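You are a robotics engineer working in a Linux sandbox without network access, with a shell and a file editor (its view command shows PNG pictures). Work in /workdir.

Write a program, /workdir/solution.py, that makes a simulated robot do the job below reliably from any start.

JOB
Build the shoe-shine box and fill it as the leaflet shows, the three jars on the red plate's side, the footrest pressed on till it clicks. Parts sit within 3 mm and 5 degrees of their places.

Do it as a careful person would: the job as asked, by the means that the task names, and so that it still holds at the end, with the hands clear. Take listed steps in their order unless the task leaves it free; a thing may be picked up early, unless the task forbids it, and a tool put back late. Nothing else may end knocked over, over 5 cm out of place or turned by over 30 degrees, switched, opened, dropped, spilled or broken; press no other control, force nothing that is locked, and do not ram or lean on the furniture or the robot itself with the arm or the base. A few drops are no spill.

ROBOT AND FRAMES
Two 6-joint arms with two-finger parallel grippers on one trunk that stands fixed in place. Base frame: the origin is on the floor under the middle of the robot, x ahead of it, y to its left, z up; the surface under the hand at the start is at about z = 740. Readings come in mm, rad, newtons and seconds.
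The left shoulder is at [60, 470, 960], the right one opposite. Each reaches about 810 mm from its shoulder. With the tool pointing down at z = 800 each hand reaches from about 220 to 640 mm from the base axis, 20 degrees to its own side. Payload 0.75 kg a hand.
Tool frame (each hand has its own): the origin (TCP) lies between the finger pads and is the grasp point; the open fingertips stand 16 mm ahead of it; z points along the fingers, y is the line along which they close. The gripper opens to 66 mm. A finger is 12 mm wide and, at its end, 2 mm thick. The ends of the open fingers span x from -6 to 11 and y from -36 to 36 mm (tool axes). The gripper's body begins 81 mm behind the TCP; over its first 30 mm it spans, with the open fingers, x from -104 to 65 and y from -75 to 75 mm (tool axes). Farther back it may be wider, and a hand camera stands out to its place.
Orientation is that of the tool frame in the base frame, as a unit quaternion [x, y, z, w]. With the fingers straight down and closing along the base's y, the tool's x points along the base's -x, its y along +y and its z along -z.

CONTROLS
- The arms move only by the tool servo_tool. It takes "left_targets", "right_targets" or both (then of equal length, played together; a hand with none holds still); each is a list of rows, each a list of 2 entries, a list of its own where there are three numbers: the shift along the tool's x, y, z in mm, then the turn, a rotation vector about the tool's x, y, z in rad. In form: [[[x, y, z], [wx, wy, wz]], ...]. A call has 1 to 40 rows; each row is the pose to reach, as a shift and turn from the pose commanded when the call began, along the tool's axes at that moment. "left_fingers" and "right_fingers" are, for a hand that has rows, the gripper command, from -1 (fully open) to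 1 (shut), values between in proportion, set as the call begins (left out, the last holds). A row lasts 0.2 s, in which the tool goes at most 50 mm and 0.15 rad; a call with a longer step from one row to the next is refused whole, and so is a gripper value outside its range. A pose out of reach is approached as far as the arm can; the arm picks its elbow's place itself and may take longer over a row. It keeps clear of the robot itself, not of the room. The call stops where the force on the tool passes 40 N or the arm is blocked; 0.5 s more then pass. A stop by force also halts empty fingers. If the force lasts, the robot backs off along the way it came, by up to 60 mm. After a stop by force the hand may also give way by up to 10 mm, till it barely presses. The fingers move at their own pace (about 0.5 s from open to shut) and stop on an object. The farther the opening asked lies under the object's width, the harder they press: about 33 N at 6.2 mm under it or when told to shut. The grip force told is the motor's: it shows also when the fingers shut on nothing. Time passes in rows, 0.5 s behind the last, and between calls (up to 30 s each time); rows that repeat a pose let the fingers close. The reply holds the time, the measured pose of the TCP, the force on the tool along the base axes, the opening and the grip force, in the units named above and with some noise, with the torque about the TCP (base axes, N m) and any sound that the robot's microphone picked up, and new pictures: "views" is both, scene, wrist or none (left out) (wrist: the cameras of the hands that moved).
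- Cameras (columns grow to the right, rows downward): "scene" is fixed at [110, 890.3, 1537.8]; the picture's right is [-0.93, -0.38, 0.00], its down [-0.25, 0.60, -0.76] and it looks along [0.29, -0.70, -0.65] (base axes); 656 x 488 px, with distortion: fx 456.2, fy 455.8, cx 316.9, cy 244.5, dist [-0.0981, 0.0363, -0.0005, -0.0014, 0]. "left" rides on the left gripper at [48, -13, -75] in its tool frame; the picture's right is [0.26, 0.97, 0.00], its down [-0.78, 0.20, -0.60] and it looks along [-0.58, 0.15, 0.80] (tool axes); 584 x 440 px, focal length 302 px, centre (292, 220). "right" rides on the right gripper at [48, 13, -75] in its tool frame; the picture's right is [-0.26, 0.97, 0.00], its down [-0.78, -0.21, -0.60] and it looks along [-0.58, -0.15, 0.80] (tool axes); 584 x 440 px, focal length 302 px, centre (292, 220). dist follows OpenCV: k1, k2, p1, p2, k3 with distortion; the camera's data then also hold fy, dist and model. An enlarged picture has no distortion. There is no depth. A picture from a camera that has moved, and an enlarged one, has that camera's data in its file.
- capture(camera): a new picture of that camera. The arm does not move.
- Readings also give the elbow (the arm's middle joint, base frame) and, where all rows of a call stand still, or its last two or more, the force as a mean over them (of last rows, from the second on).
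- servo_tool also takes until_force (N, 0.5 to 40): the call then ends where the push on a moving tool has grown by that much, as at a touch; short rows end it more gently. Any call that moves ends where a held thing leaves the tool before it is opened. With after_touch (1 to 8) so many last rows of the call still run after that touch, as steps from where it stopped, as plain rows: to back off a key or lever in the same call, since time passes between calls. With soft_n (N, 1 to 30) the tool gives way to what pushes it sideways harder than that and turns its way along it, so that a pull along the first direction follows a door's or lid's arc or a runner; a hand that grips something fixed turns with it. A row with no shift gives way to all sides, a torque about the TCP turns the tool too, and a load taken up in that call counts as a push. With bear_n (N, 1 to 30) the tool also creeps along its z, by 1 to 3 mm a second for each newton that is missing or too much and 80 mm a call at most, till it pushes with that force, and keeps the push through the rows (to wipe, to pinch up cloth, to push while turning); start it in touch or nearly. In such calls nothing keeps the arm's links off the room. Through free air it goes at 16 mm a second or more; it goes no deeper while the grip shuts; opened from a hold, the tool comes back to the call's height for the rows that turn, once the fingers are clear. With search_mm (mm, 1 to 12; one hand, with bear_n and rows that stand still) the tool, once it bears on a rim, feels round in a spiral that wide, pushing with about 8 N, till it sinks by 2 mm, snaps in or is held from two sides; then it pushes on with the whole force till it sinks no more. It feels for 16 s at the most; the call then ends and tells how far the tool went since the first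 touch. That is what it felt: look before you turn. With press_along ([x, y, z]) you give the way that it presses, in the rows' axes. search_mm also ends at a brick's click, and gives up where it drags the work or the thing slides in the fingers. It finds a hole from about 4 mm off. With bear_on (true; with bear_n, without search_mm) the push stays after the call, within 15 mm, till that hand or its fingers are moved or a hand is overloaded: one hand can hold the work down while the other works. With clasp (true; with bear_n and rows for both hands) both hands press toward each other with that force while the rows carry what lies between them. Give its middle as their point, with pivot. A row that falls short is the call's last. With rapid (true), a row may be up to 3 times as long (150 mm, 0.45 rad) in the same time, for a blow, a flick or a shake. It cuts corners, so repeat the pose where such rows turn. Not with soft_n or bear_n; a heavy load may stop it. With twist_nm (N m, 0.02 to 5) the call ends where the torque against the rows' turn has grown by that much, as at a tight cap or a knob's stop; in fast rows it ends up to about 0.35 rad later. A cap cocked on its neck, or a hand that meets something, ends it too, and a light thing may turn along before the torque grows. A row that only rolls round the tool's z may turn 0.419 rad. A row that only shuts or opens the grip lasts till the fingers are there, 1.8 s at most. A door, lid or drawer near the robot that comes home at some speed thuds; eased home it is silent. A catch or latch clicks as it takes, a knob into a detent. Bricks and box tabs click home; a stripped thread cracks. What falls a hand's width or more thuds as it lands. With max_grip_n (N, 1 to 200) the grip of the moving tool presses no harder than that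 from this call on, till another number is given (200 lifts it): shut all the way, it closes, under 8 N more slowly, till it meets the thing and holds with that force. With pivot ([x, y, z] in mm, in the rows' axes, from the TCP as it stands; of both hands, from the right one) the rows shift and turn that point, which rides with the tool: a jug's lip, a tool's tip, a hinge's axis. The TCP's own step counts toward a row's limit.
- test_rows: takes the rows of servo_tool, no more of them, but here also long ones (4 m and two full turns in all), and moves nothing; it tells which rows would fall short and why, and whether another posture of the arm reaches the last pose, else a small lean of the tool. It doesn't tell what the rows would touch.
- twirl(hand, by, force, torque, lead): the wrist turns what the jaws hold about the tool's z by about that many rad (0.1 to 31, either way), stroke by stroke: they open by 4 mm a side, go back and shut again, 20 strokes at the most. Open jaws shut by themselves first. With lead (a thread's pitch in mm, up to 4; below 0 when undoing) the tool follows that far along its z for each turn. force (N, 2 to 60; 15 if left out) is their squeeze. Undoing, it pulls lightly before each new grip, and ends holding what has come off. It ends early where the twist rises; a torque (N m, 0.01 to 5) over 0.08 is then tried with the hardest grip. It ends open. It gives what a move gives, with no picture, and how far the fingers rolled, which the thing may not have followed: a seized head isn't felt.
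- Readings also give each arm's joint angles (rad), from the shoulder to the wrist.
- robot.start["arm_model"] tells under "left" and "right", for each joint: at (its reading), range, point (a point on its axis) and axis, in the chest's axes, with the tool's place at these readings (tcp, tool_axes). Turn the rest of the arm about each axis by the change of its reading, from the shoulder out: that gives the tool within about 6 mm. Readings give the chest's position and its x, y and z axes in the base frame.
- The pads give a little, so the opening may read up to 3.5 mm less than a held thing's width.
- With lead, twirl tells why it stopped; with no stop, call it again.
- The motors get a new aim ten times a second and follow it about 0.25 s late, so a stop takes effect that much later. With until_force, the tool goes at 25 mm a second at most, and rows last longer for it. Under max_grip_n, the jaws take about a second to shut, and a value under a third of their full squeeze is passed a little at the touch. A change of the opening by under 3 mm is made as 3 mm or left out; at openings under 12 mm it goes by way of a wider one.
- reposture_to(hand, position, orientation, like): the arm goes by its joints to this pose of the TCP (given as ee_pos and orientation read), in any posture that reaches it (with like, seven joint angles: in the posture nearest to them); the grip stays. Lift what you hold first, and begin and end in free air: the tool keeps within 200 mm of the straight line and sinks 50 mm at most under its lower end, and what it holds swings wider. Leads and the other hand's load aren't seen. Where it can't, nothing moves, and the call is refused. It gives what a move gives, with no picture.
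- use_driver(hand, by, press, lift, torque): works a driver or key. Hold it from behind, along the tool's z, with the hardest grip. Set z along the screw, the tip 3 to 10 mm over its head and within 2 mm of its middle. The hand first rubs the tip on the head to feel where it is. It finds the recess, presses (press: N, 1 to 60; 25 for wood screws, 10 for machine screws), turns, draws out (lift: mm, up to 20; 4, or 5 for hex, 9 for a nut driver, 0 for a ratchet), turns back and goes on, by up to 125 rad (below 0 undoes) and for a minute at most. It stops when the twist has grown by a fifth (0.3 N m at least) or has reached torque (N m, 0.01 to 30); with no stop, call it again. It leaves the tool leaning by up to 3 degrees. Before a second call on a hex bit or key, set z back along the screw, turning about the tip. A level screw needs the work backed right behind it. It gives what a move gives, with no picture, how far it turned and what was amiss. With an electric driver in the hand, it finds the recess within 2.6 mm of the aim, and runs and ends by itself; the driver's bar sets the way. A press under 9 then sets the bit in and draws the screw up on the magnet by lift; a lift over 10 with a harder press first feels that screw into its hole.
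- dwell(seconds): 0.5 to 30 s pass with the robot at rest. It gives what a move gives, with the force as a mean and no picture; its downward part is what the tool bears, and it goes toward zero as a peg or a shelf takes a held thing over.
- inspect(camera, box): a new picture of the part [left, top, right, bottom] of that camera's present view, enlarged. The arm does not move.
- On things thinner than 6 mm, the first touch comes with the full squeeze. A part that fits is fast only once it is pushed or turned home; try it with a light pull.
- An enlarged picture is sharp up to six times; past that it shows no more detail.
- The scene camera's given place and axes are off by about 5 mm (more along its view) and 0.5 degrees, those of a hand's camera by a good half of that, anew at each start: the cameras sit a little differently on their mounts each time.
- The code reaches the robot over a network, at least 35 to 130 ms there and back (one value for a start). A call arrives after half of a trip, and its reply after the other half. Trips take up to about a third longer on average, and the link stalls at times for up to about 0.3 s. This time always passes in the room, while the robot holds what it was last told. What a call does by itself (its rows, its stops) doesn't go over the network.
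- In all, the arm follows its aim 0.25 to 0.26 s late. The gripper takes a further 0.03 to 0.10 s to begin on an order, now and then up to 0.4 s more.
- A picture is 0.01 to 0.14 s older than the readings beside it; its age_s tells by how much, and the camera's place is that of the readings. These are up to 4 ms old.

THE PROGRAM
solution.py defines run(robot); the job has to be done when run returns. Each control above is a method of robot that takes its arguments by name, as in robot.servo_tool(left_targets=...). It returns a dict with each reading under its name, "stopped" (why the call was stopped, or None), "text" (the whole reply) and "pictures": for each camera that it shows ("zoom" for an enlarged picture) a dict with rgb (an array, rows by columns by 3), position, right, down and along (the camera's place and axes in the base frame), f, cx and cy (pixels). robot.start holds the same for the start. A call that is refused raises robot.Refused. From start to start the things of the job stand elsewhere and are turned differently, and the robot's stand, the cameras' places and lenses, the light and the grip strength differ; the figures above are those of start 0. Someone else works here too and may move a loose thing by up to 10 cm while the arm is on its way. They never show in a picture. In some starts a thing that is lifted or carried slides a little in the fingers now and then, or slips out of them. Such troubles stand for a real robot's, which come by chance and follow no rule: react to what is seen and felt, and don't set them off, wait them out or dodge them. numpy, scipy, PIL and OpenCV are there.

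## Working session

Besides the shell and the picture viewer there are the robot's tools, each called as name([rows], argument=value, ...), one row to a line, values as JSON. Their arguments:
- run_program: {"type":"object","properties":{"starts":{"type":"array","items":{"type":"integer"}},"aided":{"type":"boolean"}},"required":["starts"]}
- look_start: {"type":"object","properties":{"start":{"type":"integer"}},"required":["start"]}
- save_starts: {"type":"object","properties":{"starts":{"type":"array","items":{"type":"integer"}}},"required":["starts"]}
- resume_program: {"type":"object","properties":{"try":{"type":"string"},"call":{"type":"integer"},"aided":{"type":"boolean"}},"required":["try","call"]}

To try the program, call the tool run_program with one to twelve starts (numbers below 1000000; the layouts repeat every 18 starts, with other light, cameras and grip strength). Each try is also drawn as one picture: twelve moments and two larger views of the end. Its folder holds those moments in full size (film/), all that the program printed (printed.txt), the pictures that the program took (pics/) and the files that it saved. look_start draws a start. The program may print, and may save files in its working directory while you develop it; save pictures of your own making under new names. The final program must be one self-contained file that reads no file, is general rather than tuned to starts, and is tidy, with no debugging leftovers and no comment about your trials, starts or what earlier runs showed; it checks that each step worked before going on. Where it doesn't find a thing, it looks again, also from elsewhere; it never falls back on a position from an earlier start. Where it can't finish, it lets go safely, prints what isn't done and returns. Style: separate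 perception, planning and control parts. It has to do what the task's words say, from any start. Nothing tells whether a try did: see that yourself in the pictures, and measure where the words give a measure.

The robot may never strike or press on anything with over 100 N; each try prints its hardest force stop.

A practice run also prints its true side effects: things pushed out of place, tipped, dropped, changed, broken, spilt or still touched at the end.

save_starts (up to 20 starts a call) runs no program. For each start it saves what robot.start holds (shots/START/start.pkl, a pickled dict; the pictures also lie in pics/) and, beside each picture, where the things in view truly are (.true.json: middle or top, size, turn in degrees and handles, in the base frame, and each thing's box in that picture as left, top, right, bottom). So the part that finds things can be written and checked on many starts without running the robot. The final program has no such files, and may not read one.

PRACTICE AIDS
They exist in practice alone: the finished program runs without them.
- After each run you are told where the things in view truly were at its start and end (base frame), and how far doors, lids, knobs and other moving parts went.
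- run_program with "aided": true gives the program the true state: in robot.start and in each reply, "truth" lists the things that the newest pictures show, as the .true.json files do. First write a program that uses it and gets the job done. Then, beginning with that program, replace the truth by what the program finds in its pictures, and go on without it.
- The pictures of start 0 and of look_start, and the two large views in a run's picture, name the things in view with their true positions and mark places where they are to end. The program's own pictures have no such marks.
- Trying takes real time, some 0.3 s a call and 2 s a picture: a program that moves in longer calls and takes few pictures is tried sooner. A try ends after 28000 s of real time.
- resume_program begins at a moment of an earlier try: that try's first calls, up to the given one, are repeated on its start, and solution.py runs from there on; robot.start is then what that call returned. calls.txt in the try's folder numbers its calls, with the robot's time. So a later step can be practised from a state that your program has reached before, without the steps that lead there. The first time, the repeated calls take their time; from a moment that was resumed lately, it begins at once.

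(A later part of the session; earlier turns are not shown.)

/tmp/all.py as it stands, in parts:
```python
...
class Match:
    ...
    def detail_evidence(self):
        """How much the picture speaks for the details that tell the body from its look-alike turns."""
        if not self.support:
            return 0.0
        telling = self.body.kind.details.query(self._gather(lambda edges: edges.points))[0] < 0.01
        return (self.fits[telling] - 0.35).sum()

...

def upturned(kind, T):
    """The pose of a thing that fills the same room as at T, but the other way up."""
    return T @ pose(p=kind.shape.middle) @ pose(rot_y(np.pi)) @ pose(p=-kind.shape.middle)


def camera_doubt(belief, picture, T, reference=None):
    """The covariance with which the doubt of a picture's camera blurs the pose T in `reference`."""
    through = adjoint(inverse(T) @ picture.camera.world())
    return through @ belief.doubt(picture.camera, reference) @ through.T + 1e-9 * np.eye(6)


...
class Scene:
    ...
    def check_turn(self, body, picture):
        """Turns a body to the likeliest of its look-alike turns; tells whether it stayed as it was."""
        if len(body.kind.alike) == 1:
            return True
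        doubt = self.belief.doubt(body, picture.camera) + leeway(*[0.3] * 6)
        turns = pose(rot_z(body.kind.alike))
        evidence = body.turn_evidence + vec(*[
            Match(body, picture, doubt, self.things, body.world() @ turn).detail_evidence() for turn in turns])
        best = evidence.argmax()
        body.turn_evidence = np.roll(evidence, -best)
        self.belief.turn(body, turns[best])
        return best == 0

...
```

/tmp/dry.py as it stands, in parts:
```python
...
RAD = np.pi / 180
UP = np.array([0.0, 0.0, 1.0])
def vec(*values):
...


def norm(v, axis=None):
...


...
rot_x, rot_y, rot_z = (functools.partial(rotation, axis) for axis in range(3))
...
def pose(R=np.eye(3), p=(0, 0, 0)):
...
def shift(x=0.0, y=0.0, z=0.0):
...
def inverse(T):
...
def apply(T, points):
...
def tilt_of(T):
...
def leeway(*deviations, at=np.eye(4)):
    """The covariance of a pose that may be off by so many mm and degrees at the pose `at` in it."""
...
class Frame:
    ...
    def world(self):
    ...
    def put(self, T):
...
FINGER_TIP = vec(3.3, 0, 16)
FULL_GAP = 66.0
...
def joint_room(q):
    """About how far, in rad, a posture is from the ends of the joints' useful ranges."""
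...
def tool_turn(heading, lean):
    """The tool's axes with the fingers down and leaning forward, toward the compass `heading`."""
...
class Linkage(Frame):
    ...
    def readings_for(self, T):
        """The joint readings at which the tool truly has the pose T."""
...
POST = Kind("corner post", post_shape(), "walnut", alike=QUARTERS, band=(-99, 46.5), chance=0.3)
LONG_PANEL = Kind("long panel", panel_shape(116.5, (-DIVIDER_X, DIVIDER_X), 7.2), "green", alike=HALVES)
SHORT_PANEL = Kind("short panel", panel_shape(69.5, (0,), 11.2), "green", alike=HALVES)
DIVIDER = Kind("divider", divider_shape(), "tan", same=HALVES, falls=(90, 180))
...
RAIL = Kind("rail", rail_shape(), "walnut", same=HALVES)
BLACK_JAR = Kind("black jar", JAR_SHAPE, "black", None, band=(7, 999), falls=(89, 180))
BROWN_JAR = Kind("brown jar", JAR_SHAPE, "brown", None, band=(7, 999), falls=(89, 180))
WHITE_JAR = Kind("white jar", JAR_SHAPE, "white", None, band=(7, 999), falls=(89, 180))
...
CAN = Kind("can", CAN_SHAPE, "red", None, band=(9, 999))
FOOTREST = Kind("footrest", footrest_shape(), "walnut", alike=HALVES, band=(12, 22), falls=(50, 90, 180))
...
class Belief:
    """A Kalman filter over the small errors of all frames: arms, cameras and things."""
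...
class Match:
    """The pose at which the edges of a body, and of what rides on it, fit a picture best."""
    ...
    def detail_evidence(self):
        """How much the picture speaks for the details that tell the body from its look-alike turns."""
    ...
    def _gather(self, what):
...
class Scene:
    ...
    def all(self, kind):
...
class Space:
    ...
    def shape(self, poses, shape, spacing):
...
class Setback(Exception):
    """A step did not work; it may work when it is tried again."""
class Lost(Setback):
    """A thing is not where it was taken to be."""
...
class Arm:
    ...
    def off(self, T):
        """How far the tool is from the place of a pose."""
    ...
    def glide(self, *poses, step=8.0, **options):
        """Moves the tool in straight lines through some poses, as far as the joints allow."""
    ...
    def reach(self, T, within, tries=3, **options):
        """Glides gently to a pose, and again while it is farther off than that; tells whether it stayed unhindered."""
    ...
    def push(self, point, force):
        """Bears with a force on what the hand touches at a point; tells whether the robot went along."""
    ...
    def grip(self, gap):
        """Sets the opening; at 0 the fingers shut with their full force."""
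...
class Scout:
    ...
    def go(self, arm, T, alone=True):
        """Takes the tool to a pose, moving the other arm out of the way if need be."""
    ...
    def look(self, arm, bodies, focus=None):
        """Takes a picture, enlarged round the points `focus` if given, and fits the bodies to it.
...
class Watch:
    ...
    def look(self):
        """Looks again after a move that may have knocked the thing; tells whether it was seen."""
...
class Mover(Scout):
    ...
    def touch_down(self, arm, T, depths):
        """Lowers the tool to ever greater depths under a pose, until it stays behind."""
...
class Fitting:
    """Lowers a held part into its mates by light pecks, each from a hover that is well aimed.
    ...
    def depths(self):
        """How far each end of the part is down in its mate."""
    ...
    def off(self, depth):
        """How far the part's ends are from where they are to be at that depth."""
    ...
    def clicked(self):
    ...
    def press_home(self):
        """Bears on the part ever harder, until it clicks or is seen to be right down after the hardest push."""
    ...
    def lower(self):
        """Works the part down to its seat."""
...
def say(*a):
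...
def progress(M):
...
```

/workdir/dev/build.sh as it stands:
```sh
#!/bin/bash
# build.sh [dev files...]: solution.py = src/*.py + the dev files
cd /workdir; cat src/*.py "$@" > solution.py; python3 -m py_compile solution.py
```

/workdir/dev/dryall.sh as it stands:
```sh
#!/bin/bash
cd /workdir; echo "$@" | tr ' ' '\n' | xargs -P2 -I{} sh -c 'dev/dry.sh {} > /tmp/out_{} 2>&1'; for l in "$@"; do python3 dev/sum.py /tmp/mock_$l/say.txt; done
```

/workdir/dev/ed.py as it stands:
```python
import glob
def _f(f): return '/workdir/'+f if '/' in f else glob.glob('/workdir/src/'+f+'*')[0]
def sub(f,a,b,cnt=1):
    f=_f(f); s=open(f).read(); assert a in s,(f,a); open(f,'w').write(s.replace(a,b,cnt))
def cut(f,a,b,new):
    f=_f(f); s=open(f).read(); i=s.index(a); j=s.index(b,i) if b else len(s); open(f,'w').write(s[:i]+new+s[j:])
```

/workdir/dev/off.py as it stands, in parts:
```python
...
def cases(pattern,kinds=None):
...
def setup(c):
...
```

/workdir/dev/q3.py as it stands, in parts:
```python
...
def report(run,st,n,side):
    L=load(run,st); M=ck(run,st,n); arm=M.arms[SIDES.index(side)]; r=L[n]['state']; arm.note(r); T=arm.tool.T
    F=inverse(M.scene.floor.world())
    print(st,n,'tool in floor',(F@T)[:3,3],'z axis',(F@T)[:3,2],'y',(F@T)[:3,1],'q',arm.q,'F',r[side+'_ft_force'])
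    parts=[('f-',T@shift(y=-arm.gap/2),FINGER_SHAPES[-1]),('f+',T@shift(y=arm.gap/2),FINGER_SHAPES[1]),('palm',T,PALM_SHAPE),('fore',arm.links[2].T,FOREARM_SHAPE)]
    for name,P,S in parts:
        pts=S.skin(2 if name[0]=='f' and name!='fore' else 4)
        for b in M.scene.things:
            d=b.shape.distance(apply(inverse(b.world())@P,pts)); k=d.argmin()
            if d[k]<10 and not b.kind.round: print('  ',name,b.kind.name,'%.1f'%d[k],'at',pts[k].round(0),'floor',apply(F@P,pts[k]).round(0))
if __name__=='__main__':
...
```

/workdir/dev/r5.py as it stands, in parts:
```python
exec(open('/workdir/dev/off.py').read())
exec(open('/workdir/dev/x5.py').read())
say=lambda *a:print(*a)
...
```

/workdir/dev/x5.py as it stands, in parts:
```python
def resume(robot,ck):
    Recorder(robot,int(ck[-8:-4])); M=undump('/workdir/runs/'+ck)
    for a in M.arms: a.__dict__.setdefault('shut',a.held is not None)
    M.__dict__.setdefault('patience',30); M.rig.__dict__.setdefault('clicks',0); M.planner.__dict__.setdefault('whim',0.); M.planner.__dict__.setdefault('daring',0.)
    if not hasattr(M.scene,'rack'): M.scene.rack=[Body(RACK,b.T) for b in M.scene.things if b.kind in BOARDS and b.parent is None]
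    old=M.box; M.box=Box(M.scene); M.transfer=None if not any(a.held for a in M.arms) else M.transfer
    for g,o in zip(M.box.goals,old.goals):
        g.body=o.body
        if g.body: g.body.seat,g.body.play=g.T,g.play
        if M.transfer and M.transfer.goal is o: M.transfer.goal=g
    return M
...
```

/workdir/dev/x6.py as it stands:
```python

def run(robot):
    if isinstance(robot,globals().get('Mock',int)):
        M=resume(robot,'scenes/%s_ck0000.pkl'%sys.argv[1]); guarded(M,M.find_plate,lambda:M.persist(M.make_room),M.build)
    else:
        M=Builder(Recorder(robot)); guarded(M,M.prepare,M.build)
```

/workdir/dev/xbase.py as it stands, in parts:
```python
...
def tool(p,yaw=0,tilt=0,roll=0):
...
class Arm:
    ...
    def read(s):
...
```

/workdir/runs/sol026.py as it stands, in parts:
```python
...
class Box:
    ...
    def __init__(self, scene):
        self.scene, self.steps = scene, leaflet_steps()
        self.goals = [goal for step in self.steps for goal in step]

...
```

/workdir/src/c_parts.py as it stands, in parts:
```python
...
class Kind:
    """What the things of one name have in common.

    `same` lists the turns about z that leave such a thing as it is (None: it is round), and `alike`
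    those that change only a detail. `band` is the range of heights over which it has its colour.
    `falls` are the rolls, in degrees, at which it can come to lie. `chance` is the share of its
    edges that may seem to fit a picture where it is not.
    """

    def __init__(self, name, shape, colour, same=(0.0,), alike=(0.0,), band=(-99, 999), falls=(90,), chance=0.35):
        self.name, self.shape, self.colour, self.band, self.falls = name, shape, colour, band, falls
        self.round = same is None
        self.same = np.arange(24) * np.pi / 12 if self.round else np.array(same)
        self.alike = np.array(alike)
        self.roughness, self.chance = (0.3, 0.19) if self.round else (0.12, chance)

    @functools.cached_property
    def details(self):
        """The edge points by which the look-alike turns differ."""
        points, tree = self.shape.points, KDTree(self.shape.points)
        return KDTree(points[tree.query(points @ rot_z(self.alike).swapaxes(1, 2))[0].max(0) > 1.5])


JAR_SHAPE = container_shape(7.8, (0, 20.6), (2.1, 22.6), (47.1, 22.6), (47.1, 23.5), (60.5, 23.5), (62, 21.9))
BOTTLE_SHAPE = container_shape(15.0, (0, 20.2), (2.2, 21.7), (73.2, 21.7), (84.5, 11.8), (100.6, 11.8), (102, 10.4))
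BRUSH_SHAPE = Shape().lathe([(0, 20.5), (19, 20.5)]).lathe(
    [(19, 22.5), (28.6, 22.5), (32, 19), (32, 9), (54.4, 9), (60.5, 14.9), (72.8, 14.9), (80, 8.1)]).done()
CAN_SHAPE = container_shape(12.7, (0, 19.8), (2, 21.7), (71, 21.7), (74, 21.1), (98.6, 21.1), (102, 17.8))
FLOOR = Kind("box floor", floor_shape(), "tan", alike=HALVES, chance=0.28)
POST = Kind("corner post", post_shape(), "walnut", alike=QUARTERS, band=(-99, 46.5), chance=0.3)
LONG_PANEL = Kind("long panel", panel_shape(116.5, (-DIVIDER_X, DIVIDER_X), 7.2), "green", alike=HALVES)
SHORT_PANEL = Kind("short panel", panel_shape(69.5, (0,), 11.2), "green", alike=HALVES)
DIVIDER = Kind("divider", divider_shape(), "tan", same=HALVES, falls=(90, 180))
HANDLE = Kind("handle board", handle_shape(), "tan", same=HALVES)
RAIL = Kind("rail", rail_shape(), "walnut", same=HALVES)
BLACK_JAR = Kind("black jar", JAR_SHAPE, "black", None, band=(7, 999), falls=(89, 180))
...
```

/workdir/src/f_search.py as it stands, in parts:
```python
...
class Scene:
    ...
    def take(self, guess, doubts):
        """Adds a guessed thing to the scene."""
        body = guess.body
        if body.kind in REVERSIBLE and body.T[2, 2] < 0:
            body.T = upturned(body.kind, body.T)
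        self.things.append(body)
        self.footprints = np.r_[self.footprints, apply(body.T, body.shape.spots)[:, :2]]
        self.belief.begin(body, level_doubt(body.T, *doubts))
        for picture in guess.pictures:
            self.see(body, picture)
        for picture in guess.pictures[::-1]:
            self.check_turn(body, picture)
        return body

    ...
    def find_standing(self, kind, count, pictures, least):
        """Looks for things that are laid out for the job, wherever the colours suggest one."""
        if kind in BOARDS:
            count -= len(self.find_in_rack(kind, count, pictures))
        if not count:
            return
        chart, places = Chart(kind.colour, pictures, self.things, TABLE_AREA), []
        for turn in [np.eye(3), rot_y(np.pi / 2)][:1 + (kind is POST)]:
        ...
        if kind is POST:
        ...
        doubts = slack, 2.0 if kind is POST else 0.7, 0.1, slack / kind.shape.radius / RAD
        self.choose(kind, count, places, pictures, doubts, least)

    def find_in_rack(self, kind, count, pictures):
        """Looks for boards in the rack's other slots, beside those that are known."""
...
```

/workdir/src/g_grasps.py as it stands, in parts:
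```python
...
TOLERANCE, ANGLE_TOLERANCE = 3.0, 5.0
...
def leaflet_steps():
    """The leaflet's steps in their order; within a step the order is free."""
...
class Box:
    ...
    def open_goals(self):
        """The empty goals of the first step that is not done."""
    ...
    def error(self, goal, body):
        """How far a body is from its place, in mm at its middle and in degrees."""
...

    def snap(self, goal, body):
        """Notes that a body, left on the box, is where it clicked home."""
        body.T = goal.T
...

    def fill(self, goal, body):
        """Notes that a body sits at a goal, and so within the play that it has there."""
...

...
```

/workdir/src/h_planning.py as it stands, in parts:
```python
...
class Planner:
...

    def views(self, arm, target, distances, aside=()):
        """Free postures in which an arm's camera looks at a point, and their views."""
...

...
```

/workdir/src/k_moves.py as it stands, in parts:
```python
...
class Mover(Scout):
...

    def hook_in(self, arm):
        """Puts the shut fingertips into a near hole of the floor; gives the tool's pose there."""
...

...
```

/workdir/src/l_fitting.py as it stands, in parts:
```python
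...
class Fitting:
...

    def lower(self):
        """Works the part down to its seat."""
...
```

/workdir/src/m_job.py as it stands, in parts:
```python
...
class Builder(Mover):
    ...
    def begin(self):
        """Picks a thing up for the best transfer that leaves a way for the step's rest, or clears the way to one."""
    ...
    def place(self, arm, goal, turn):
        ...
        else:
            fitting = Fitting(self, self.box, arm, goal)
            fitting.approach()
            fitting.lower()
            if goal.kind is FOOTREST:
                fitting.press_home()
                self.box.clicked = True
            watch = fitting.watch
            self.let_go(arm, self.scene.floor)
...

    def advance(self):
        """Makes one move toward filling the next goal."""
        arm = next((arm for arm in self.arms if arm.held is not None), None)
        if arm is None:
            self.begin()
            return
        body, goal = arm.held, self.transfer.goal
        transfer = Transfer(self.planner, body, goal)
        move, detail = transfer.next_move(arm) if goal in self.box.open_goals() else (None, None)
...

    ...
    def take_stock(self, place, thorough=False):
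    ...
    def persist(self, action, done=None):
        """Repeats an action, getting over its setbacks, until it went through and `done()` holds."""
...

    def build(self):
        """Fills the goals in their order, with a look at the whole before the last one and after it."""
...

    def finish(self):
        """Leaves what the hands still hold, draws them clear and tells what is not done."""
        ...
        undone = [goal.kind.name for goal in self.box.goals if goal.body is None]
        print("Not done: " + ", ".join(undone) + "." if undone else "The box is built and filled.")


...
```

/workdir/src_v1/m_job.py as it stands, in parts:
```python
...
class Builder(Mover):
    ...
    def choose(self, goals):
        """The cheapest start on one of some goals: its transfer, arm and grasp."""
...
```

```bash
cd /workdir; grep -n "upturned\|REVERSIBLE\|clicked\|clicks" src/*.py dev/x*.py | cut -c1-140; python3 - <<'E'
exec(open('/workdir/dev/ed.py').read())
cut('c_','''    @functools.cached_property
    def details(self):''','JAR_SHAPE =','''    @functools.cached_property
    def turns(self):
        """The look-alike turns as poses. A post looks much the same upside down, too."""
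        turns = pose(rot_z(self.alike))
        return np.r_[turns, upturned(self, turns)] if self is POST else turns

    @functools.cached_property
    def common(self):
        """The edge points that all the look-alike turns share."""
        points = self.shape.points
        return KDTree(points[KDTree(points).query(apply(self.turns, points))[0].max(0) < 1.5])


def upturned(kind, T):
    """The pose of a thing that fills the same room as at T, but the other way up."""
    return T @ pose(p=kind.shape.middle) @ pose(rot_y(np.pi)) @ pose(p=-kind.shape.middle)


''')
cut('f_','def upturned(kind, T):','def camera_doubt','')
sub('e_','''self.body.kind.details.query(self._gather(lambda edges: edges.points))[0] < 0.01''','''self.body.kind.common.query(self._gather(lambda edges: edges.points))[0] > 0.01''')
sub('f_','''        turns = pose(rot_z(body.kind.alike))
''','''        turns = body.kind.turns
''')
sub('f_','''        body.turn_evidence = np.roll(evidence, -best)
''','''        body.turn_evidence = evidence[[np.abs(turns - T).sum((1, 2)).argmin() for T in turns[best] @ turns]]
''')
E
cat > dev/r6.py <<'E'
exec(open('/workdir/dev/off.py').read())
rows=[]
for c in cases(sys.argv[1],['post']):
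    pic,b,things=setup(c)
    if b.parent is not None or len(rows)>int(sys.argv[2]): continue
    m=Match(b,pic,c['doubt'],things)
    if not m.good: continue
    b.put(m.T); e=vec(*[Match(b,pic,leeway(*[.4]*6),things,m.T@t).detail_evidence() for t in POST.turns])
    rows.append((c['id'],norm(m.T[:3,3]-pic.camera.world()[:3,3])/pic.focal,tilt_of(m.T)/RAD,c['held'],e[:4].max()-e[4:].max(),e[0]-e[1:4].max()))
for r in rows:
    if r[4]<float(sys.argv[3]): print(r[0],'mm/px %.2f tilt %.0f held %d up-vs-down %.1f quarter %.1f'%r[1:])
A=np.array([r[1:] for r in rows]); print(len(A))
for lo,hi in((0,.5),(.5,.8),(.8,1.2),(1.2,9)):
    k=(A[:,0]>lo)&(A[:,0]<hi); print(lo,k.sum(),np.percentile(A[k,3],(0,5,25,50)).round(1) if k.any() else '')
E
python3 dev/r6.py '032_start66' 200 1
```

```text
src/c_parts.py:127:REVERSIBLE = (LONG_PANEL, SHORT_PANEL, RAIL)
src/f_search.py:24:def upturned(kind, T):
src/f_search.py:248:        if body.kind in REVERSIBLE and body.T[2, 2] < 0:
src/f_search.py:249:            body.T = upturned(body.kind, body.T)
src/f_search.py:329:            if kind not in REVERSIBLE:
src/f_search.py:330:                places += [upturned(kind, T) for T in places]
src/g_grasps.py:56:        self.scene, self.steps, self.clicked = scene, leaflet_steps(), False
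src/g_grasps.py:106:            return self.clicked and distance < 3 * TOLERANCE
src/g_grasps.py:115:        return goal.kind.round and self.error(goal, goal.body)[0] > goal.limit + 0.5 + 1.3 * self.clicked
src/g_grasps.py:118:        """Notes that a body, left on the box, is where it clicked home."""
src/j_control.py:191:        self.robot, self.belief, self.clicks = robot, Belief(), 0
src/j_control.py:196:        self.clicks += any(word in str(reply.get("heard")) for word in ("snap", "click"))
src/l_fitting.py:20:        self.seated, self.clicks = goal.rise - (2.8 if goal.kind is FOOTREST else 1.6), arm.rig.clicks
src/l_fitting.py:95:    def clicked(self):
src/l_fitting.py:96:        return self.goal.kind is FOOTREST and self.arm.rig.clicks > self.clicks
src/l_fitting.py:99:        """Bears on the part ever harder, until it clicks or is seen to be right down after the hardest push."""
src/l_fitting.py:102:            if self.clicked() or norm(self.arm.tool.T[:3, 3] - start) > 6 or not self.arm.push(point, -force * UP):
src/l_fitting.py:106:        if not (self.clicked() or (self.watch.look() and self.depths().mean() > self.goal.rise - 0.6)):
src/l_fitting.py:119:            if self.clicked() or (seen and astray < 6 and depths.min() > self.seated):
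src/m_job.py:49:                self.box.clicked = True
dev/x5.py:5:    M.__dict__.setdefault('patience',30); M.rig.__dict__.setdefault('clicks',0); M.planner.__dict__.setdefault('whim',0.); M.pla
66:170 mm/px 0.32 tilt 0 held 1 up-vs-down 0.4 quarter 9.8
66:177 mm/px 0.75 tilt 90 held 0 up-vs-down -17.3 quarter 4.8
66:179 mm/px 0.57 tilt 90 held 0 up-vs-down -10.8 quarter 9.3
66:182 mm/px 0.44 tilt 90 held 0 up-vs-down -15.2 quarter 8.8
66:185 mm/px 0.44 tilt 90 held 1 up-vs-down -15.5 quarter 7.2
66:187 mm/px 0.44 tilt 0 held 1 up-vs-down -14.8 quarter 6.5
66:189 mm/px 0.33 tilt 1 held 1 up-vs-down -10.7 quarter 12.7
66:192 mm/px 0.31 tilt 0 held 1 up-vs-down -17.2 quarter 13.5
66:194 mm/px 0.28 tilt 0 held 1 up-vs-down -18.6 quarter 20.9
66:201 mm/px 0.29 tilt 0 held 1 up-vs-down -40.0 quarter 13.6
66:211 mm/px 0.71 tilt 0 held 0 up-vs-down -9.0 quarter 5.6
66:213 mm/px 0.54 tilt 0 held 0 up-vs-down -15.9 quarter 8.0
66:216 mm/px 0.40 tilt 0 held 0 up-vs-down -24.5 quarter 6.1
66:221 mm/px 0.41 tilt 0 held 1 up-vs-down -16.6 quarter 10.7
66:223 mm/px 0.41 tilt 0 held 1 up-vs-down -12.9 quarter 10.5
66:225 mm/px 0.36 tilt 0 held 1 up-vs-down -12.6 quarter 8.3
66:228 mm/px 0.33 tilt 0 held 1 up-vs-down -12.9 quarter 9.7
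66:230 mm/px 0.30 tilt 0 held 1 up-vs-down -12.1 quarter 14.1
66:238 mm/px 0.28 tilt 0 held 1 up-vs-down -1.2 quarter 11.2
66:242 mm/px 0.28 tilt 0 held 1 up-vs-down 0.6 quarter 9.7
62
0 52 [-40.  -17.8  -3.6  12.5]
0.5 10 [-17.3 -16.6 -10.4  11.1]
0.8 0 
1.2 0 
```

```bash
cd /workdir; python3 - <<'E'
exec(open('/workdir/dev/ed.py').read())
sub('f_','''        for picture in guess.pictures[::-1]:
''','''        body.turn_evidence = 4 * (body.T @ body.kind.turns)[:, 2, 2]
        for picture in guess.pictures[::-1]:
''')
sub('f_','''        self.choose(kind, count, places, pictures, doubts, least)

    def find_in_rack''','''        self.choose(kind, count, places, pictures, doubts, least)

    def find_in_rack''')
# footrest: let go, then press with the fingertips
sub('j_','''        self.robot, self.belief, self.clicks = robot, Belief(), 0''','''        self.robot, self.belief, self.clicked = robot, Belief(), False''')
sub('j_','''        self.clicks += any(''','''        self.clicked |= any(''')
sub('l_','''        self.seated, self.clicks = goal.rise - (2.8 if goal.kind is FOOTREST else 1.6), arm.rig.clicks
''','''        self.seated = self.inside if goal.kind is FOOTREST else goal.rise - 1.6
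''')
cut('l_','    def clicked(self):','    def lower(self):','')
sub('l_','''            if self.clicked() or (seen and astray < 6 and depths.min() > self.seated):''','''            if seen and astray < 6 and depths.min() > self.seated:''')
sub('g_','''        self.scene, self.steps, self.clicked = scene, leaflet_steps(), False''','''        self.scene, self.steps = scene, leaflet_steps()''')
sub('g_','''            return self.clicked and distance < 3 * TOLERANCE
''','''            return distance < 2 * TOLERANCE and angle < 2 * ANGLE_TOLERANCE
''')
sub('g_','''        return goal.kind.round and self.error(goal, goal.body)[0] > goal.limit + 0.5 + 1.3 * self.clicked
''','''        covered = self.goals[-1].body is not None
        return goal.kind.round and self.error(goal, goal.body)[0] > goal.limit + 0.5 + 1.3 * covered
''')
cut('g_','    def snap(self, goal, body):','    def fill(self, goal, body):','')
sub('m_','''            if goal.kind is FOOTREST:
                self.box.snap(goal, body)
''','')
sub('m_','''            if goal.kind is FOOTREST:
                fitting.press_home()
                self.box.clicked = True
''','')
sub('m_','''            fitting = Fitting(self, self.box, arm, goal)
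''','''            self.rig.clicked &= goal.kind is not FOOTREST
            fitting = Fitting(self, self.box, arm, goal)
''')
sub('h_','''    def views(self, arm,''','''    def presser(self, point):
        """The arm that can best bear down on a point with its fingertips, and its tool's pose there."""
        turns = tool_turn(np.arange(24)[:, None] * np.pi / 12, vec(0, -10, 10) * RAD).reshape(-1, 3, 3)
        poses, options = pose(turns, point) @ pose(p=-FINGER_TIP), []
        for arm in self.rig.arms:
            postures = arm.tool.readings_for(poses)
            ease = 5 * np.minimum(joint_room(postures), 0.2) + np.minimum(postures[:, 2], 1.3) - 30 * (1 + poses[:, 2, 2])
            ease += 0.15 * self.whim * self.rng.normal() - 10 * (joint_room(postures) < 0.03)
            options.append((ease.max(), arm, poses[ease.argmax()]))
        return max(options, key=lambda option: option[0])[1:]

    def views(self, arm,''')
sub('k_','''    def hook_in(self, arm):''','''    def click_home(self, body, spot):
        """Bears on a spot of a thing with the shut fingertips, ever harder, until a click is heard."""
        floor = self.scene.floor
        arm, T = self.planner.presser(apply(body.world(), spot))
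        T = inverse(floor.world()) @ T
        arm.grip(FULL_GAP)
        self.go(arm, shift(z=45) @ floor.world() @ T)
        if body not in self.look(arm, [floor, body])[1]:
            raise Lost(body)
        arm.grip(0)
        T = pose(floor.world()[:3, :3] @ T[:3, :3], apply(body.world(), spot)) @ pose(p=-FINGER_TIP)
        arm.reach(shift(z=6) @ T, 1.0)
        self.touch_down(arm, T, (0, 3, 6))
        for force in (8, 13, 18, 23, 28, 32, 36):
            if self.rig.clicked or norm((arm.tool.T - T)[:2, 3]) > 10 or not arm.push(apply(T, FINGER_TIP), -force * UP):
                break
            say('push', force, arm.force, (arm.tool.T - T)[:3, 3], arm.side, arm.q)
        arm.glide(shift(z=45) @ T, free=False)
        arm.grip(FULL_GAP)
        if not self.rig.clicked:
            raise Setback(f"the {body.kind.name} does not click")

    def hook_in(self, arm):''')
sub('m_','''    def advance(self):
        """Makes one move toward filling the next goal."""
        arm = next((arm for arm in self.arms if arm.held is not None), None)
        if arm is None:
            self.begin()
            return
''','''    def advance(self):
        """Makes one move toward filling the next goal or, when all are filled, presses the footrest on."""
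        arm = next((arm for arm in self.arms if arm.held is not None), None)
        if arm is None and self.box.open_goals():
            return self.begin()
        if arm is None:
            return self.click_home(self.box.goals[-1].body, (5 * self.planner.whim * self.planner.rng.uniform(-1, 1), 0, 22))
''')
cut('m_','    def build(self):','    def finish(self):','''    def look_over(self):
        self.persist(lambda: self.take_stock(self.scene.floor.world()[:3, 3]))
        say('final', [(g.kind.name[:5], '%.1f/%.1f' % self.box.error(g, g.body)) for g in self.box.goals if g.body])

    def build(self):
        """Fills the goals in their order and presses the footrest on, with a look at the whole before it and after."""
        checks, footrest = 0, self.box.goals[-1]
        while goals := self.box.open_goals():
            self.persist(self.advance, lambda: any(goal.body for goal in goals))
            progress(self)
            if not self.box.open_goals():
                self.persist(self.advance, lambda: self.rig.clicked and footrest.body)
            if all(goal.body for goal in self.box.goals[:-1]) and checks < 6:
                checks += 1
                self.look_over()

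''')
sub('m_','''        print("Not done: "''','''        undone += ["the footrest's click"] * (not self.rig.clicked)
        print("Not done: "''')
s=open('/workdir/dev/x5.py').read().replace("M.rig.__dict__.setdefault('clicks',0)","M.rig.__dict__.setdefault('clicked',False)").replace("    old=M.box;","    for b in M.scene.things:\n        if np.size(b.turn_evidence)!=len(b.kind.turns): b.turn_evidence=0.\n    old=M.box;"); open('/workdir/dev/x5.py','w').write(s)
E
sed -n '/def advance/,/def make_room/p' src/m_job.py; cat dev/x8.py; grep CHECKP runs/032_start54/say.txt | tail -3 | cut -c1-60;  grep CHECKP runs/032_start57/say.txt | tail -3| cut -c1-60; python3 dev/r6.py '03[01]*' 400 0.5
```

```text
    def advance(self):
        """Makes one move toward filling the next goal or, when all are filled, presses the footrest on."""
        arm = next((arm for arm in self.arms if arm.held is not None), None)
        if arm is None and self.box.open_goals():
            return self.begin()
        if arm is None:
            return self.click_home(self.box.goals[-1].body, (5 * self.planner.whim * self.planner.rng.uniform(-1, 1), 0, 22))
        body, goal = arm.held, self.transfer.goal
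        transfer = Transfer(self.planner, body, goal)
        move, detail = transfer.next_move(arm) if goal in self.box.open_goals() else (None, None)
        say(move)
        if move == "place":
            self.place(arm, goal, detail)
        elif move == "stage":
            self.set_down(arm, detail, STAGE_RISE)
        elif move == "hand over":
            self.hand_over(arm, *detail)
        else:
            self.put_away(arm)
            raise Lost(body)

    def make_room(self):

def run(robot):
    global LAST
    ck,LAST=open('/workdir/dev/ck.txt').read().split()[:2]; LAST=int(LAST)
    M=resume(robot,ck); guarded(M,M.build)
[939] CHECKPOINT bottle[-0.2 -0.   0.   0.   0.   0. ] cpu 2
[1012] CHECKPOINT can[-0.8  0.8  0.   0.   0.  -0. ] cpu 283
[1116] CHECKPOINT footrest[ 0.2  1.9  0.3 -0.3  0.3  0.7] cp
[956] CHECKPOINT bottle[ 0.2 -0.2  0.   0.   0.  -0. ] cpu 3
[983] CHECKPOINT can[0.3 0.2 0.  0.  0.  0. ] cpu 312 t=1751
[1478] CHECKPOINT FAIL Setback('there is no way to take the 
29:139 mm/px 0.31 tilt 0 held 1 up-vs-down -1.0 quarter 8.6
29:143 mm/px 0.32 tilt 0 held 1 up-vs-down -0.1 quarter 4.8
32:232 mm/px 0.32 tilt 0 held 1 up-vs-down 0.4 quarter 7.2
32:308 mm/px 0.31 tilt 0 held 1 up-vs-down -1.2 quarter 6.8
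37:152 mm/px 0.31 tilt 1 held 1 up-vs-down -2.1 quarter 4.7
37:161 mm/px 0.30 tilt 0 held 1 up-vs-down -1.7 quarter 2.8
37:165 mm/px 0.30 tilt 0 held 1 up-vs-down -0.4 quarter 4.5
37:230 mm/px 0.30 tilt 0 held 1 up-vs-down -0.6 quarter 0.5
37:278 mm/px 0.53 tilt 2 held 1 up-vs-down -0.3 quarter 1.7
49:96 mm/px 0.27 tilt 0 held 1 up-vs-down 0.2 quarter 3.4
49:133 mm/px 0.27 tilt 0 held 1 up-vs-down -0.2 quarter 5.5
49:194 mm/px 0.31 tilt 0 held 1 up-vs-down -0.0 quarter -0.4
49:198 mm/px 0.31 tilt 0 held 1 up-vs-down 0.3 quarter -0.6
52:143 mm/px 0.31 tilt 0 held 1 up-vs-down -0.6 quarter 8.2
52:147 mm/px 0.32 tilt 0 held 1 up-vs-down -0.9 quarter 7.6
357
0 293 [-2.1  0.6 10.1 17. ]
0.5 63 [-0.3  2.1  8.5 11.2]
0.8 1 [7.3 7.3 7.3 7.3]
1.2 0 
```

```bash
cd /workdir; echo "032_start54/ck1012.pkl 99" > dev/ck.txt; dev/build.sh dev/rec.py dev/x5.py dev/x8.py; cp solution.py /tmp/res.py; dev/build.sh dev/rec.py dev/x5.py dev/x6.py; cp solution.py /tmp/full.py; (SOL=/tmp/full.py timeout 500 dev/dryall.sh 3 2>&1 | tail -3); tail -22 /tmp/mock_3/say.txt | cut -c1-160; cp /tmp/res.py solution.py
```

```text
mock_3  cp:R. cp:R. cp:R+S cp:L. cp:R+S cp:L. lp:L. lp:L+S lp:L. sp:L. sp:L. d:L. d:L. hb:L. r:L. r:L. bj:R. bj:R+S bj:L. wj:R. b:R+S b:L. b:R+S b:L. c:R. f:R 255s [775]
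[696] stand 0 [0.06 0.   1.46] tilt 0.1
[699] left True 0.1 mm 0.0 deg
[699] CHECKPOINT brush[ 0.1  0.   0.   0.   0.  -0. ] cpu 222 t=986
[699] pick bottle right [ -9.6   -5.54 101.3   -2.64  -0.71  -1.09]
[711] stage
[726] pick bottle left [ -1.9  -1.9 107.    2.9   1.2   0. ]
[738] place
[748] stand 0 [-0.01  0.02  1.55] tilt 0.0
[751] left True 0.0 mm 0.0 deg
[751] CHECKPOINT bottle[-0.  0.  0.  0.  0. -0.] cpu 248 t=1071
[751] pick can right [ -5.01  -2.89 102.95  -0.65   2.42   0.22]
[762] place
[772] stand 0 [-0.13 -0.1   1.54] tilt 0.0
[775] left True 0.2 mm 0.0 deg
[775] CHECKPOINT can[-0.1 -0.1  0.   0.   0.  -0. ] cpu 255 t=1103
[775] final [('corne', '0.0/0.0'), ('corne', '0.1/0.1'), ('corne', '0.1/0.3'), ('corne', '0.1/0.1'), ('long ', '0.1/0.0'), ('long ', '0.2/0.1'), ('short', '0.2/
[775] pick footrest right [ 1.71  0.   18.12 -0.   -2.36 -0.  ]
[787] place
[797]    hover 0 [-0.1 -0.2  0.1 -0.1 -0.2  0. ] aside [0. 0. 0. 0.] lean [-0.1  0.1 -0.1  0.1]
[798]    at [-0.   0.1  2.5 -0.   0.1  2.5]
[799] footrest [-0.   0.1  2.5 -0.   0.1  2.5] [0. 0. 0.] hand [-11.6   0.   14.    0.  135.   -0. ]
[799] CHECKPOINT CRASH AttributeError("'Rig' object has no attribute 'clicks'") t=1138
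```

```bash
cd /workdir; grep -n "clicks" src/*.py dev/*.py | cut -c1-200
```

```text
dev/mock.py:32:                    if low < 2 and h.kind is FOOTREST and norm(L[:2, 3]) < 8: s.M.rig.clicks += 1
```

```bash
cd /workdir; sed -n 1,60p dev/mock.py | cut -c1-200
```

```text
# ---- dev only: a kinematic stand-in for the robot; seeing always succeeds
class Mock:
    class Refused(Exception): pass
    def __init__(s): s.start = {'t': 0}; s.t = 0; s.M = None
    def bind(s, M):
        s.M = M; s.q = {a.side: a.q.copy() for a in M.arms}; s.gap = {a.side: a.gap for a in M.arms}
        s.C = {a.side: None if a.command is None else a.command.copy() for a in M.arms}
    def reply(s):
        r = dict(t=s.t, stopped=None, pictures={}, text='')
        for k in SIDES:
            T = tool_pose(k, s.q[k]); r.update({k + '_ee_pos': T[:3, 3], k + '_orientation': Rotation.from_matrix(T[:3, :3]).as_quat(), k + '_joint angles': np.insert(s.q[k], 2, 0), k + '_finger_gap':
        return r
    def reposture_to(s, hand, position, orientation, like): s.C[hand] = pose(Rotation.from_quat(orientation).as_matrix(), position); return s.reply()
    def servo_tool(s, **kw):
        for a in s.M.arms:
            rows = kw.get(a.side + '_targets')
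            if not rows: continue
            assert len(rows) <= 40; s.t += .5 + .2 * len(rows); last = np.eye(4)
            for r in rows:
                T = twist(np.ravel(r)); d = untwist(inverse(last) @ T); last = T
                assert norm(d[:3]) <= 50 and norm(d[3:]) <= .15, d
                aim = joints_for(a.side, s.C[a.side] @ T); s.q[a.side] = np.clip(s.q[a.side], aim - a.lag(aim, np.ones(6)), aim - a.lag(aim, -np.ones(6)))
                h = a.held
                if h is not None:
                    F = s.M.scene.floor.world(); W = a.tool.true_pose(s.q[a.side]) @ h.T; L = inverse(F) @ W; low = apply(W, np.vstack(h.shape.corners))[:, 2].min()
                    low -= F[2, 3] - (0 if (np.abs(L[:2, 3]) < (145, 98)).all() else 20)
                    if getattr(s.M, 'transfer', None):
                        L = inverse(s.M.transfer.goal.T) @ L
                        if norm(L[:2, 3]) < 8 and not h.kind.round: low = L[2, 3]
                    if low < 2 and h.kind is FOOTREST and norm(L[:2, 3]) < 8: s.M.rig.clicks += 1
                    if low < 0: s.q[a.side] = a.tool.readings_for(shift(z=-low) @ a.tool.true_pose(s.q[a.side]))
            s.C[a.side] = s.C[a.side] @ last
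            f = kw.get(a.side + '_fingers')
            if f is not None:
                line = apply(a.tool.T, [(x, y, z) for y in np.arange(-s.gap[a.side] / 2 - 1, s.gap[a.side] / 2 + 1.1, .5) for z in (0, 7, 14) for x in (-4, 3, 9)]); w = 0
                for b in s.M.scene.things:
                    ins = b.shape.distance(apply(inverse(b.world()), line)).reshape(-1, 9).min(1) < 0
                    if ins.any(): w = max(w, np.ptp(np.flatnonzero(ins)) * .5 - 1)
                s.gap[a.side] = max((1 - f) * 33, min(w, s.gap[a.side]))
        return s.reply()
    def dwell(s, **kw): return s.reply()
    def capture(s, camera, box=None):
        p = dict(rgb=np.full((440, 584, 3), 128, np.uint8), f=FOCAL, cx=292, cy=220); return dict(pictures={camera: p, 'zoom': p})
    inspect = capture
class _Seen: support, count, strain = .8, 100, 1.
Scene.check_turn = lambda *a: True
def _mock_see(self, body, picture, slack=None, starts=(), least=0.):
    e = Edges(picture, body, self.things, body)
    if len(e) < 10: return None
    self.belief.update(body, picture.camera, inverse(picture.camera.world()) @ body.world(), e.promise()); return _Seen
Scene.see = _mock_see
def _plate(self):
    if (self.scene.floor.world()[0, 1] < 0) != (sys.argv[1:] == ['12']): self.belief.turn(self.scene.floor, pose(rot_z(np.pi)))
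Scout.find_plate = _plate
Builder.take_stock = lambda *a, **k: None
def _norecover(self, e, n): raise RuntimeError(str(e))
Builder.recover = _norecover
_undump = undump
```

resume_program(try="runs/032_start54", call=1012)

```text
start 54: the program ran to its end; ended at 1904 s after 65 calls; force stops 0; side effects: none; picture: runs/033_start54/film.png
truly, at the start (base frame, mm): box floor middle [455.0, 80.0, 750.0], turned -90.0 degrees; long green panel middle [453.0, 513.0, 769.0], turned -1.0 degrees; short green panel middle [452.0, 433.0, 769.0], turned -1.0 degrees; slotted divider middle [451.0, 353.0, 769.0], turned -1.0 degrees; brown rail middle [289.0, 216.0, 746.0], turned 172.0 degrees; long green panel middle [453.0, 473.0, 769.0], turned -1.0 degrees; short green panel middle [452.0, 393.0, 769.0], turned -1.0 degrees; slotted divider middle [451.0, 313.0, 769.0], turned -1.0 degrees; brown rail middle [282.0, -2.0, 746.0], turned -5.0 degrees; handle board middle [454.0, 553.0, 813.0], turned -1.0 degrees; corner post middle [591.0, 57.0, 775.0], turned 10.0 degrees; corner post middle [570.0, -273.0, 775.0], turned 147.0 degrees; corner post middle [470.0, -202.0, 775.0], turned 153.0 degrees; corner post middle [450.0, -129.0, 775.0], turned -76.0 degrees; black cream jar middle [704.0, -305.0, 771.0], turned 19.0 degrees; brown cream jar middle [667.0, -149.0, 771.0], turned 7.0 degrees
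truly, at the end (base frame, mm): box floor middle [459.0, 78.0, 750.0], turned -88.0 degrees; long green panel middle [381.0, 75.0, 783.0], turned -88.0 degrees; short green panel middle [463.0, -47.0, 783.0], turned 2.0 degrees; slotted divider middle [460.0, 38.0, 783.0], turned -178.0 degrees; brown rail middle [454.0, 202.0, 812.0], turned -88.0 degrees; long green panel middle [537.0, 81.0, 783.0], turned 92.0 degrees; short green panel middle [454.0, 203.0, 783.0], turned -178.0 degrees; slotted divider middle [457.0, 118.0, 783.0], turned -178.0 degrees; brown rail middle [464.0, -47.0, 812.0], turned -88.0 degrees; handle board middle [458.0, 77.0, 827.0], turned -88.0 degrees; corner post middle [376.0, 200.0, 783.0], turned -88.0 degrees; corner post middle [542.0, -44.0, 783.0], turned 93.0 degrees; corner post middle [385.0, -50.0, 783.0], turned 2.0 degrees; corner post middle [532.0, 206.0, 783.0], turned -178.0 degrees; black cream jar middle [416.0, 157.0, 791.0], turned 80.0 degrees; brown cream jar middle [420.0, 77.0, 791.0], turned 8.0 degrees
The box is built and filled.
```

```bash
cd /workdir; sed 's/  */ /g' runs/033_start54/say.txt | cut -c1-170 | tail -16; grep final runs/033_start54/say.txt | tail -1 | sed "s/[()', ]\+/ /g" | cut -c180-400; python3 - <<'E'
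exec(open('/workdir/dev/ed.py').read())
s=open('/workdir/dev/mock.py').read().replace("                    if low < 2 and h.kind is FOOTREST and norm(L[:2, 3]) < 8: s.M.rig.clicks += 1\n","").replace("            s.C[a.side] = s.C[a.side] @ last\n","            s.C[a.side] = s.C[a.side] @ last\n            if a.shut and a.held is None and a.tool.T[2, 3] < 925 and all(g.body for g in s.M.box.goals): s.M.rig.clicked = True\n"); open('/workdir/dev/mock.py','w').write(s)
E
python3 dev/calls.py 33 54 1042 1060 | cut -c1-150
```

```text
[1012] pick footrest right [ 1.71 0. 18.12 -0. -2.36 -0. ]
[1023] place
[1040] hover 6 [-0.1 -2.1 -2.8 -0.1 -2. -2.8] aside [0. 0. 0. 0.] lean [-0.4 0.1 -0.4 0.2]
[1041] at [ 0.5 -2.4 2.7 0.5 -1.9 3. ]
[1042] footrest [ 0.7 -1.9 2.7 0.7 -1.5 2.8] [-6.6 -7.2 1.4] hand [-11.7 0.2 12.9 0.6 135.3 -0.1]
[1046] left True 1.5 mm 0.4 deg
[1046] CHECKPOINT footrest[ 0.9 0.5 0.5 0.1 -0. 0.4] cpu 5 t=1827
[1055] push 8 [ 2.6 -3.9 15.3] [ 1.44 -0.01 -0.34] left [ 0.78 0.79 0.8 0.01 1.54 -2.64]
[1056] ! servo_tool None {'heard': 'snap'}
[1056] push 13 [ 6.3 -8.1 22.2] [ 0.31 0.37 -1.75] left [ 0.78 0.79 0.81 0.01 1.54 -2.64]
[1076] searched {} [('white jar', array([425.21, -0.57, 760.11, 0. , -0. , -1.53]))]
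[1076] final [('corne', '0.5/0.5'), ('corne', '0.4/0.5'), ('corne', '0.8/0.5'), ('corne', '0.5/0.6'), ('long ', '0.7/0.3'), ('long ', '0.8/0.4'), ('short', '0.4/0.5'), ('
 rail 0.6/0.2 brown 0.4/0.0 black 1.1/0.0 white 1.2/0.0 brush 0.5/0.0 bottl 0.7/0.0 can 1.2/0.0 footr 0.9/0.5 ]
1042 inspect left
1043 servo r 5  [457.9  73.6 902.7] [0.78 0.94 0.76 0.67 0.99 2.05] gap 52.2 F [-5. -2.  1.]  
1044 servo r 3 -1 [457.9  73.7 902.7] [0.78 0.94 0.76 0.67 0.99 2.05] gap 65.9 F [1. 0. 1.]  
1045 servo r 9  [459.7  40.9 935.4] [0.74 0.8  0.93 0.7  1.   1.99] gap 65.9 F [12. 12. -2.]  
1046 inspect left
1047 servo r 17  [ 332.  -447.6 1033.8] [ 0.08 -0.28  1.96  0.    1.46  0.09] gap 65.9 F [8. 2. 2.]  
1048 servo l 31  [453.6  77.  971.9] [ 0.78  0.81  0.61  0.01  1.72 -2.64] gap 65.8 F [-12.  13.  -6.]  
1049 capture left
1050 servo l 5 1.0 [454.5  77.7 969.2] [ 0.78  0.81  0.61  0.01  1.71 -2.64] gap 0.0 F [-7.  6. -1.]  
1051 servo l 16  [453.5  76.7 932.6] [ 0.78  0.79  0.78  0.01  1.57 -2.65] gap 0.0 F [ 12. -12.   2.]  
1052 servo l 3  [453.3  76.4 931.7] [ 0.78  0.79  0.78  0.01  1.57 -2.64] gap 0.0 F [-11.  11.  -2.]  
1053 servo l 6  [454.   76.4 924.8] [ 0.78  0.79  0.8   0.01  1.54 -2.64] gap 0.0 F [  9. -10.  13.]  
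1054 servo l 2  [455.4  76.4 924.8] [ 0.78  0.79  0.8   0.01  1.54 -2.64] gap 0.0 F [ 8. -8. 14.]  
1055 servo l 5  [455.   76.4 924.7] [ 0.78  0.79  0.8   0.01  1.54 -2.64] gap 0.0 F [ 3. -4. 15.]  
1056 servo l 5  [453.9  76.8 923.3] [ 0.78  0.79  0.81  0.01  1.54 -2.64] gap 0.0 F [ 6. -8. 22.] snap 
1057 servo l 10  [455.7  76.2 970.3] [ 0.78  0.82  0.58  0.    1.72 -2.64] gap 0.0 F [-3.  4. -2.]  
1058 servo l 5 -1.0 [455.6  76.2 967.8] [ 0.78  0.82  0.59  0.    1.72 -2.64] gap 65.8 F [-3.  3. -2.]  
1059 servo l 6  [516.6  93.5 942.5] [ 0.75  0.6   1.13 -0.23  1.02 -2.58] gap 65.8 F [ 11. -10.   1.]  
1060 capture left
```

```bash
cd /workdir; python3 - <<'E'
exec(open('/workdir/dev/ed.py').read())
sub('c_','''        """The look-alike turns as poses. A post looks much the same upside down, too."""
        turns = pose(rot_z(self.alike))
        return np.r_[turns, upturned(self, turns)] if self is POST else turns''','''        """The look-alike turns as poses, for some kinds also those that are upside down."""
        turns = pose(rot_z(self.alike))
        return np.r_[turns, upturned(self, turns)] if self in ALIKE_UPSIDE_DOWN else turns''')
sub('c_','''REVERSIBLE = (LONG_PANEL, SHORT_PANEL, RAIL)
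''','''REVERSIBLE = (LONG_PANEL, SHORT_PANEL, RAIL)
ALIKE_UPSIDE_DOWN = (POST, DIVIDER, BLACK_JAR, BROWN_JAR, WHITE_JAR, CAN)
''')
sub('f_','''        if len(body.kind.alike) == 1:
            return True
        doubt = self.belief.doubt(body, picture.camera) + leeway(*[0.3] * 6)
        turns = body.kind.turns
''','''        turns = body.kind.turns
        if len(turns) == 1:
            return True
        doubt = self.belief.doubt(body, picture.camera) + leeway(*[0.3] * 6)
''')
E
cat > dev/r7.py <<'E'
exec(open('/workdir/dev/off.py').read())
rows={}
for c in cases('032*',['divider','jar','can']):
    if c['zoom']: continue
    pic,b,things=setup(c)
    if b.parent is not None: continue
    m=Match(b,pic,c['doubt'],things)
    if not m.good: continue
    b.put(m.T); e=vec(*[Match(b,pic,leeway(*[.4]*6),things,m.T@t).detail_evidence() for t in b.kind.turns])
    rows.setdefault(b.kind.name,[]).append(e[0]-e[1])
for k,v in rows.items(): print(k,len(v),np.percentile(v,(0,5,25,50)).round(1))
E
python3 dev/r7.py; awk '$1>="[590]" && $1<="[606]" && length($1)==5' runs/032_start54/say.txt | sed 's/  */ /g' | cut -c1-150; awk '$1>="[310]" && $1<="[367]" && length($1)==5' runs/032_start57/say.txt | grep -v "   at"| sed 's/  */ /g' | cut -c1-150
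```

```text
divider 39 [1.7 3.2 5.1 8.1]
brown jar 15 [-8.7  0.9  6.9 13.5]
black jar 20 [ 4.4  7.3  9.3 12.8]
white jar 15 [ 7.4  8.  13.5 16.5]
can 29 [ 3.3  5.3  9.2 14. ]
[590] at [-3.1 -0.8 3. -3.1 -2.8 2.7]
[591] divider [-2.5 -1. 0.8 -2.5 -2.8 5.2] [-6.7 5. 10.7] hand [ 13.2 -0.2 37.2 -178.1 -1.5 -15.3]
[595] hover 3 [-3.1 -0.1 -0.4 -3.1 -1.1 -1. ] aside [-0. -0.2 -0. -0.2] lean [-0.6 0.1 0.8 -0.3]
[598] at [-3.6 -1. 1.3 -3.6 -2.4 0.5]
[599] divider [-1.7 0.1 -2.4 -1.8 -1.7 4.6] [-13.4 13.1 8.3] hand [ 14.4 -0.3 36.9 -178.3 -1.3 -10.6]
[605] hover 3 [-5.5 0.1 -1. -5.5 -1.9 -2.7] aside [ 0. -0.6 0. -0.6] lean [-0.6 0.1 0.8 -0.3]
[605] SETBACK the divider cannot be brought over its place
[606] place
[321] pick long panel left [22. 0. 33. -3.11 -0. 0.41]
[336] place
[348] hover 2 [ 0.6 0.1 -0.4 0.5 0.5 0.5] aside [2. 0. 2. 0.] lean [ 0. -0.3 0.3 -0.1]
[350] long panel [ 3.7 0.7 38.1 3.5 1. 46.8] [ 0.6 -0.6 1.4] hand [ -13.1 0.1 37.9 -178.4 0.1 23.5]
[354] hover 3 [ 0.8 1.5 -1.8 0.8 1.8 -1.3] aside [-1.4 0. -1.4 0. ] lean [ 0. -0.3 0.3 -0.1]
[356] long panel [ 2. -1.3 27.8 1.7 -1.2 37.8] [ 5.2 -4.1 2. ] hand [-10.7 1.8 38. 176.8 0.4 -23.7]
[358] long panel [ 0.5 -2.1 21.9 0.5 -2. 22.4] [-2.1 1.4 2.4] hand [-12.4 3.4 37.6 174.8 0.7 -23.2]
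[362] long panel [ 0.4 -3.1 12. 0.4 -4.7 10.7] [-5.4 4.5 3.8] hand [-12.5 5.3 37.6 172.1 1.1 -22.7]
[366] long panel [ 0.8 -4.2 -3.1 0.7 -6.4 1.8] [12.8 -4.9 5.3] hand [-11.2 8.2 38.8 168.7 1.8 -24.2]
[366] SETBACK the long panel does not go in
[367] place
```

```bash
cd /workdir; sed -i 's/body.turn_evidence = 4 \* /body.turn_evidence = 6 * /' src/f_search.py; python3 dev/show.py 0.85 3 32:57:356 362 366 32:54:584 591 599; grep -E "^\[?(35[0-9]|36[0-6])\]? " runs/032_start57/see.txt | sed 's/  */ /g' | cut -c1-140 | grep -i "long" | head -20
```

```text
[350] long panel OK 0.57/0.57 n 159 s 1.6 [ 0. 0. -0.3] [ 0.2 0.1 -0. ] sd [1. 0.2 1. ] [0.1 2.5 0.1]
[356] long panel MOVED 0.54/0.63 n 164 s 1.6 [ 2.3 -1.7 -0.7] [-1.7 -0.3 -0.1] sd [1.1 0.2 1. ] [0.2 2.5 0.1]
[358] long panel MOVED 0.45/0.66 n 156 s 1.5 [-1.5 -1.6 0.8] [-2.1 0.2 0.1] sd [1.5 0.2 1. ] [0.2 2.5 0.2]
[362] long panel MOVED 0.40/0.64 n 156 s 1.8 [-0.1 -2. -0. ] [-2.7 0.1 0.1] sd [1.5 0.3 1.1] [0.2 2.5 0.2]
[366] long panel MOVED 0.38/0.61 n 138 s 2.6 [ 0.9 -2.8 -1.8] [-3.2 -1.3 -0.1] sd [1.5 0.3 1.1] [0.2 2.5 0.3]
```

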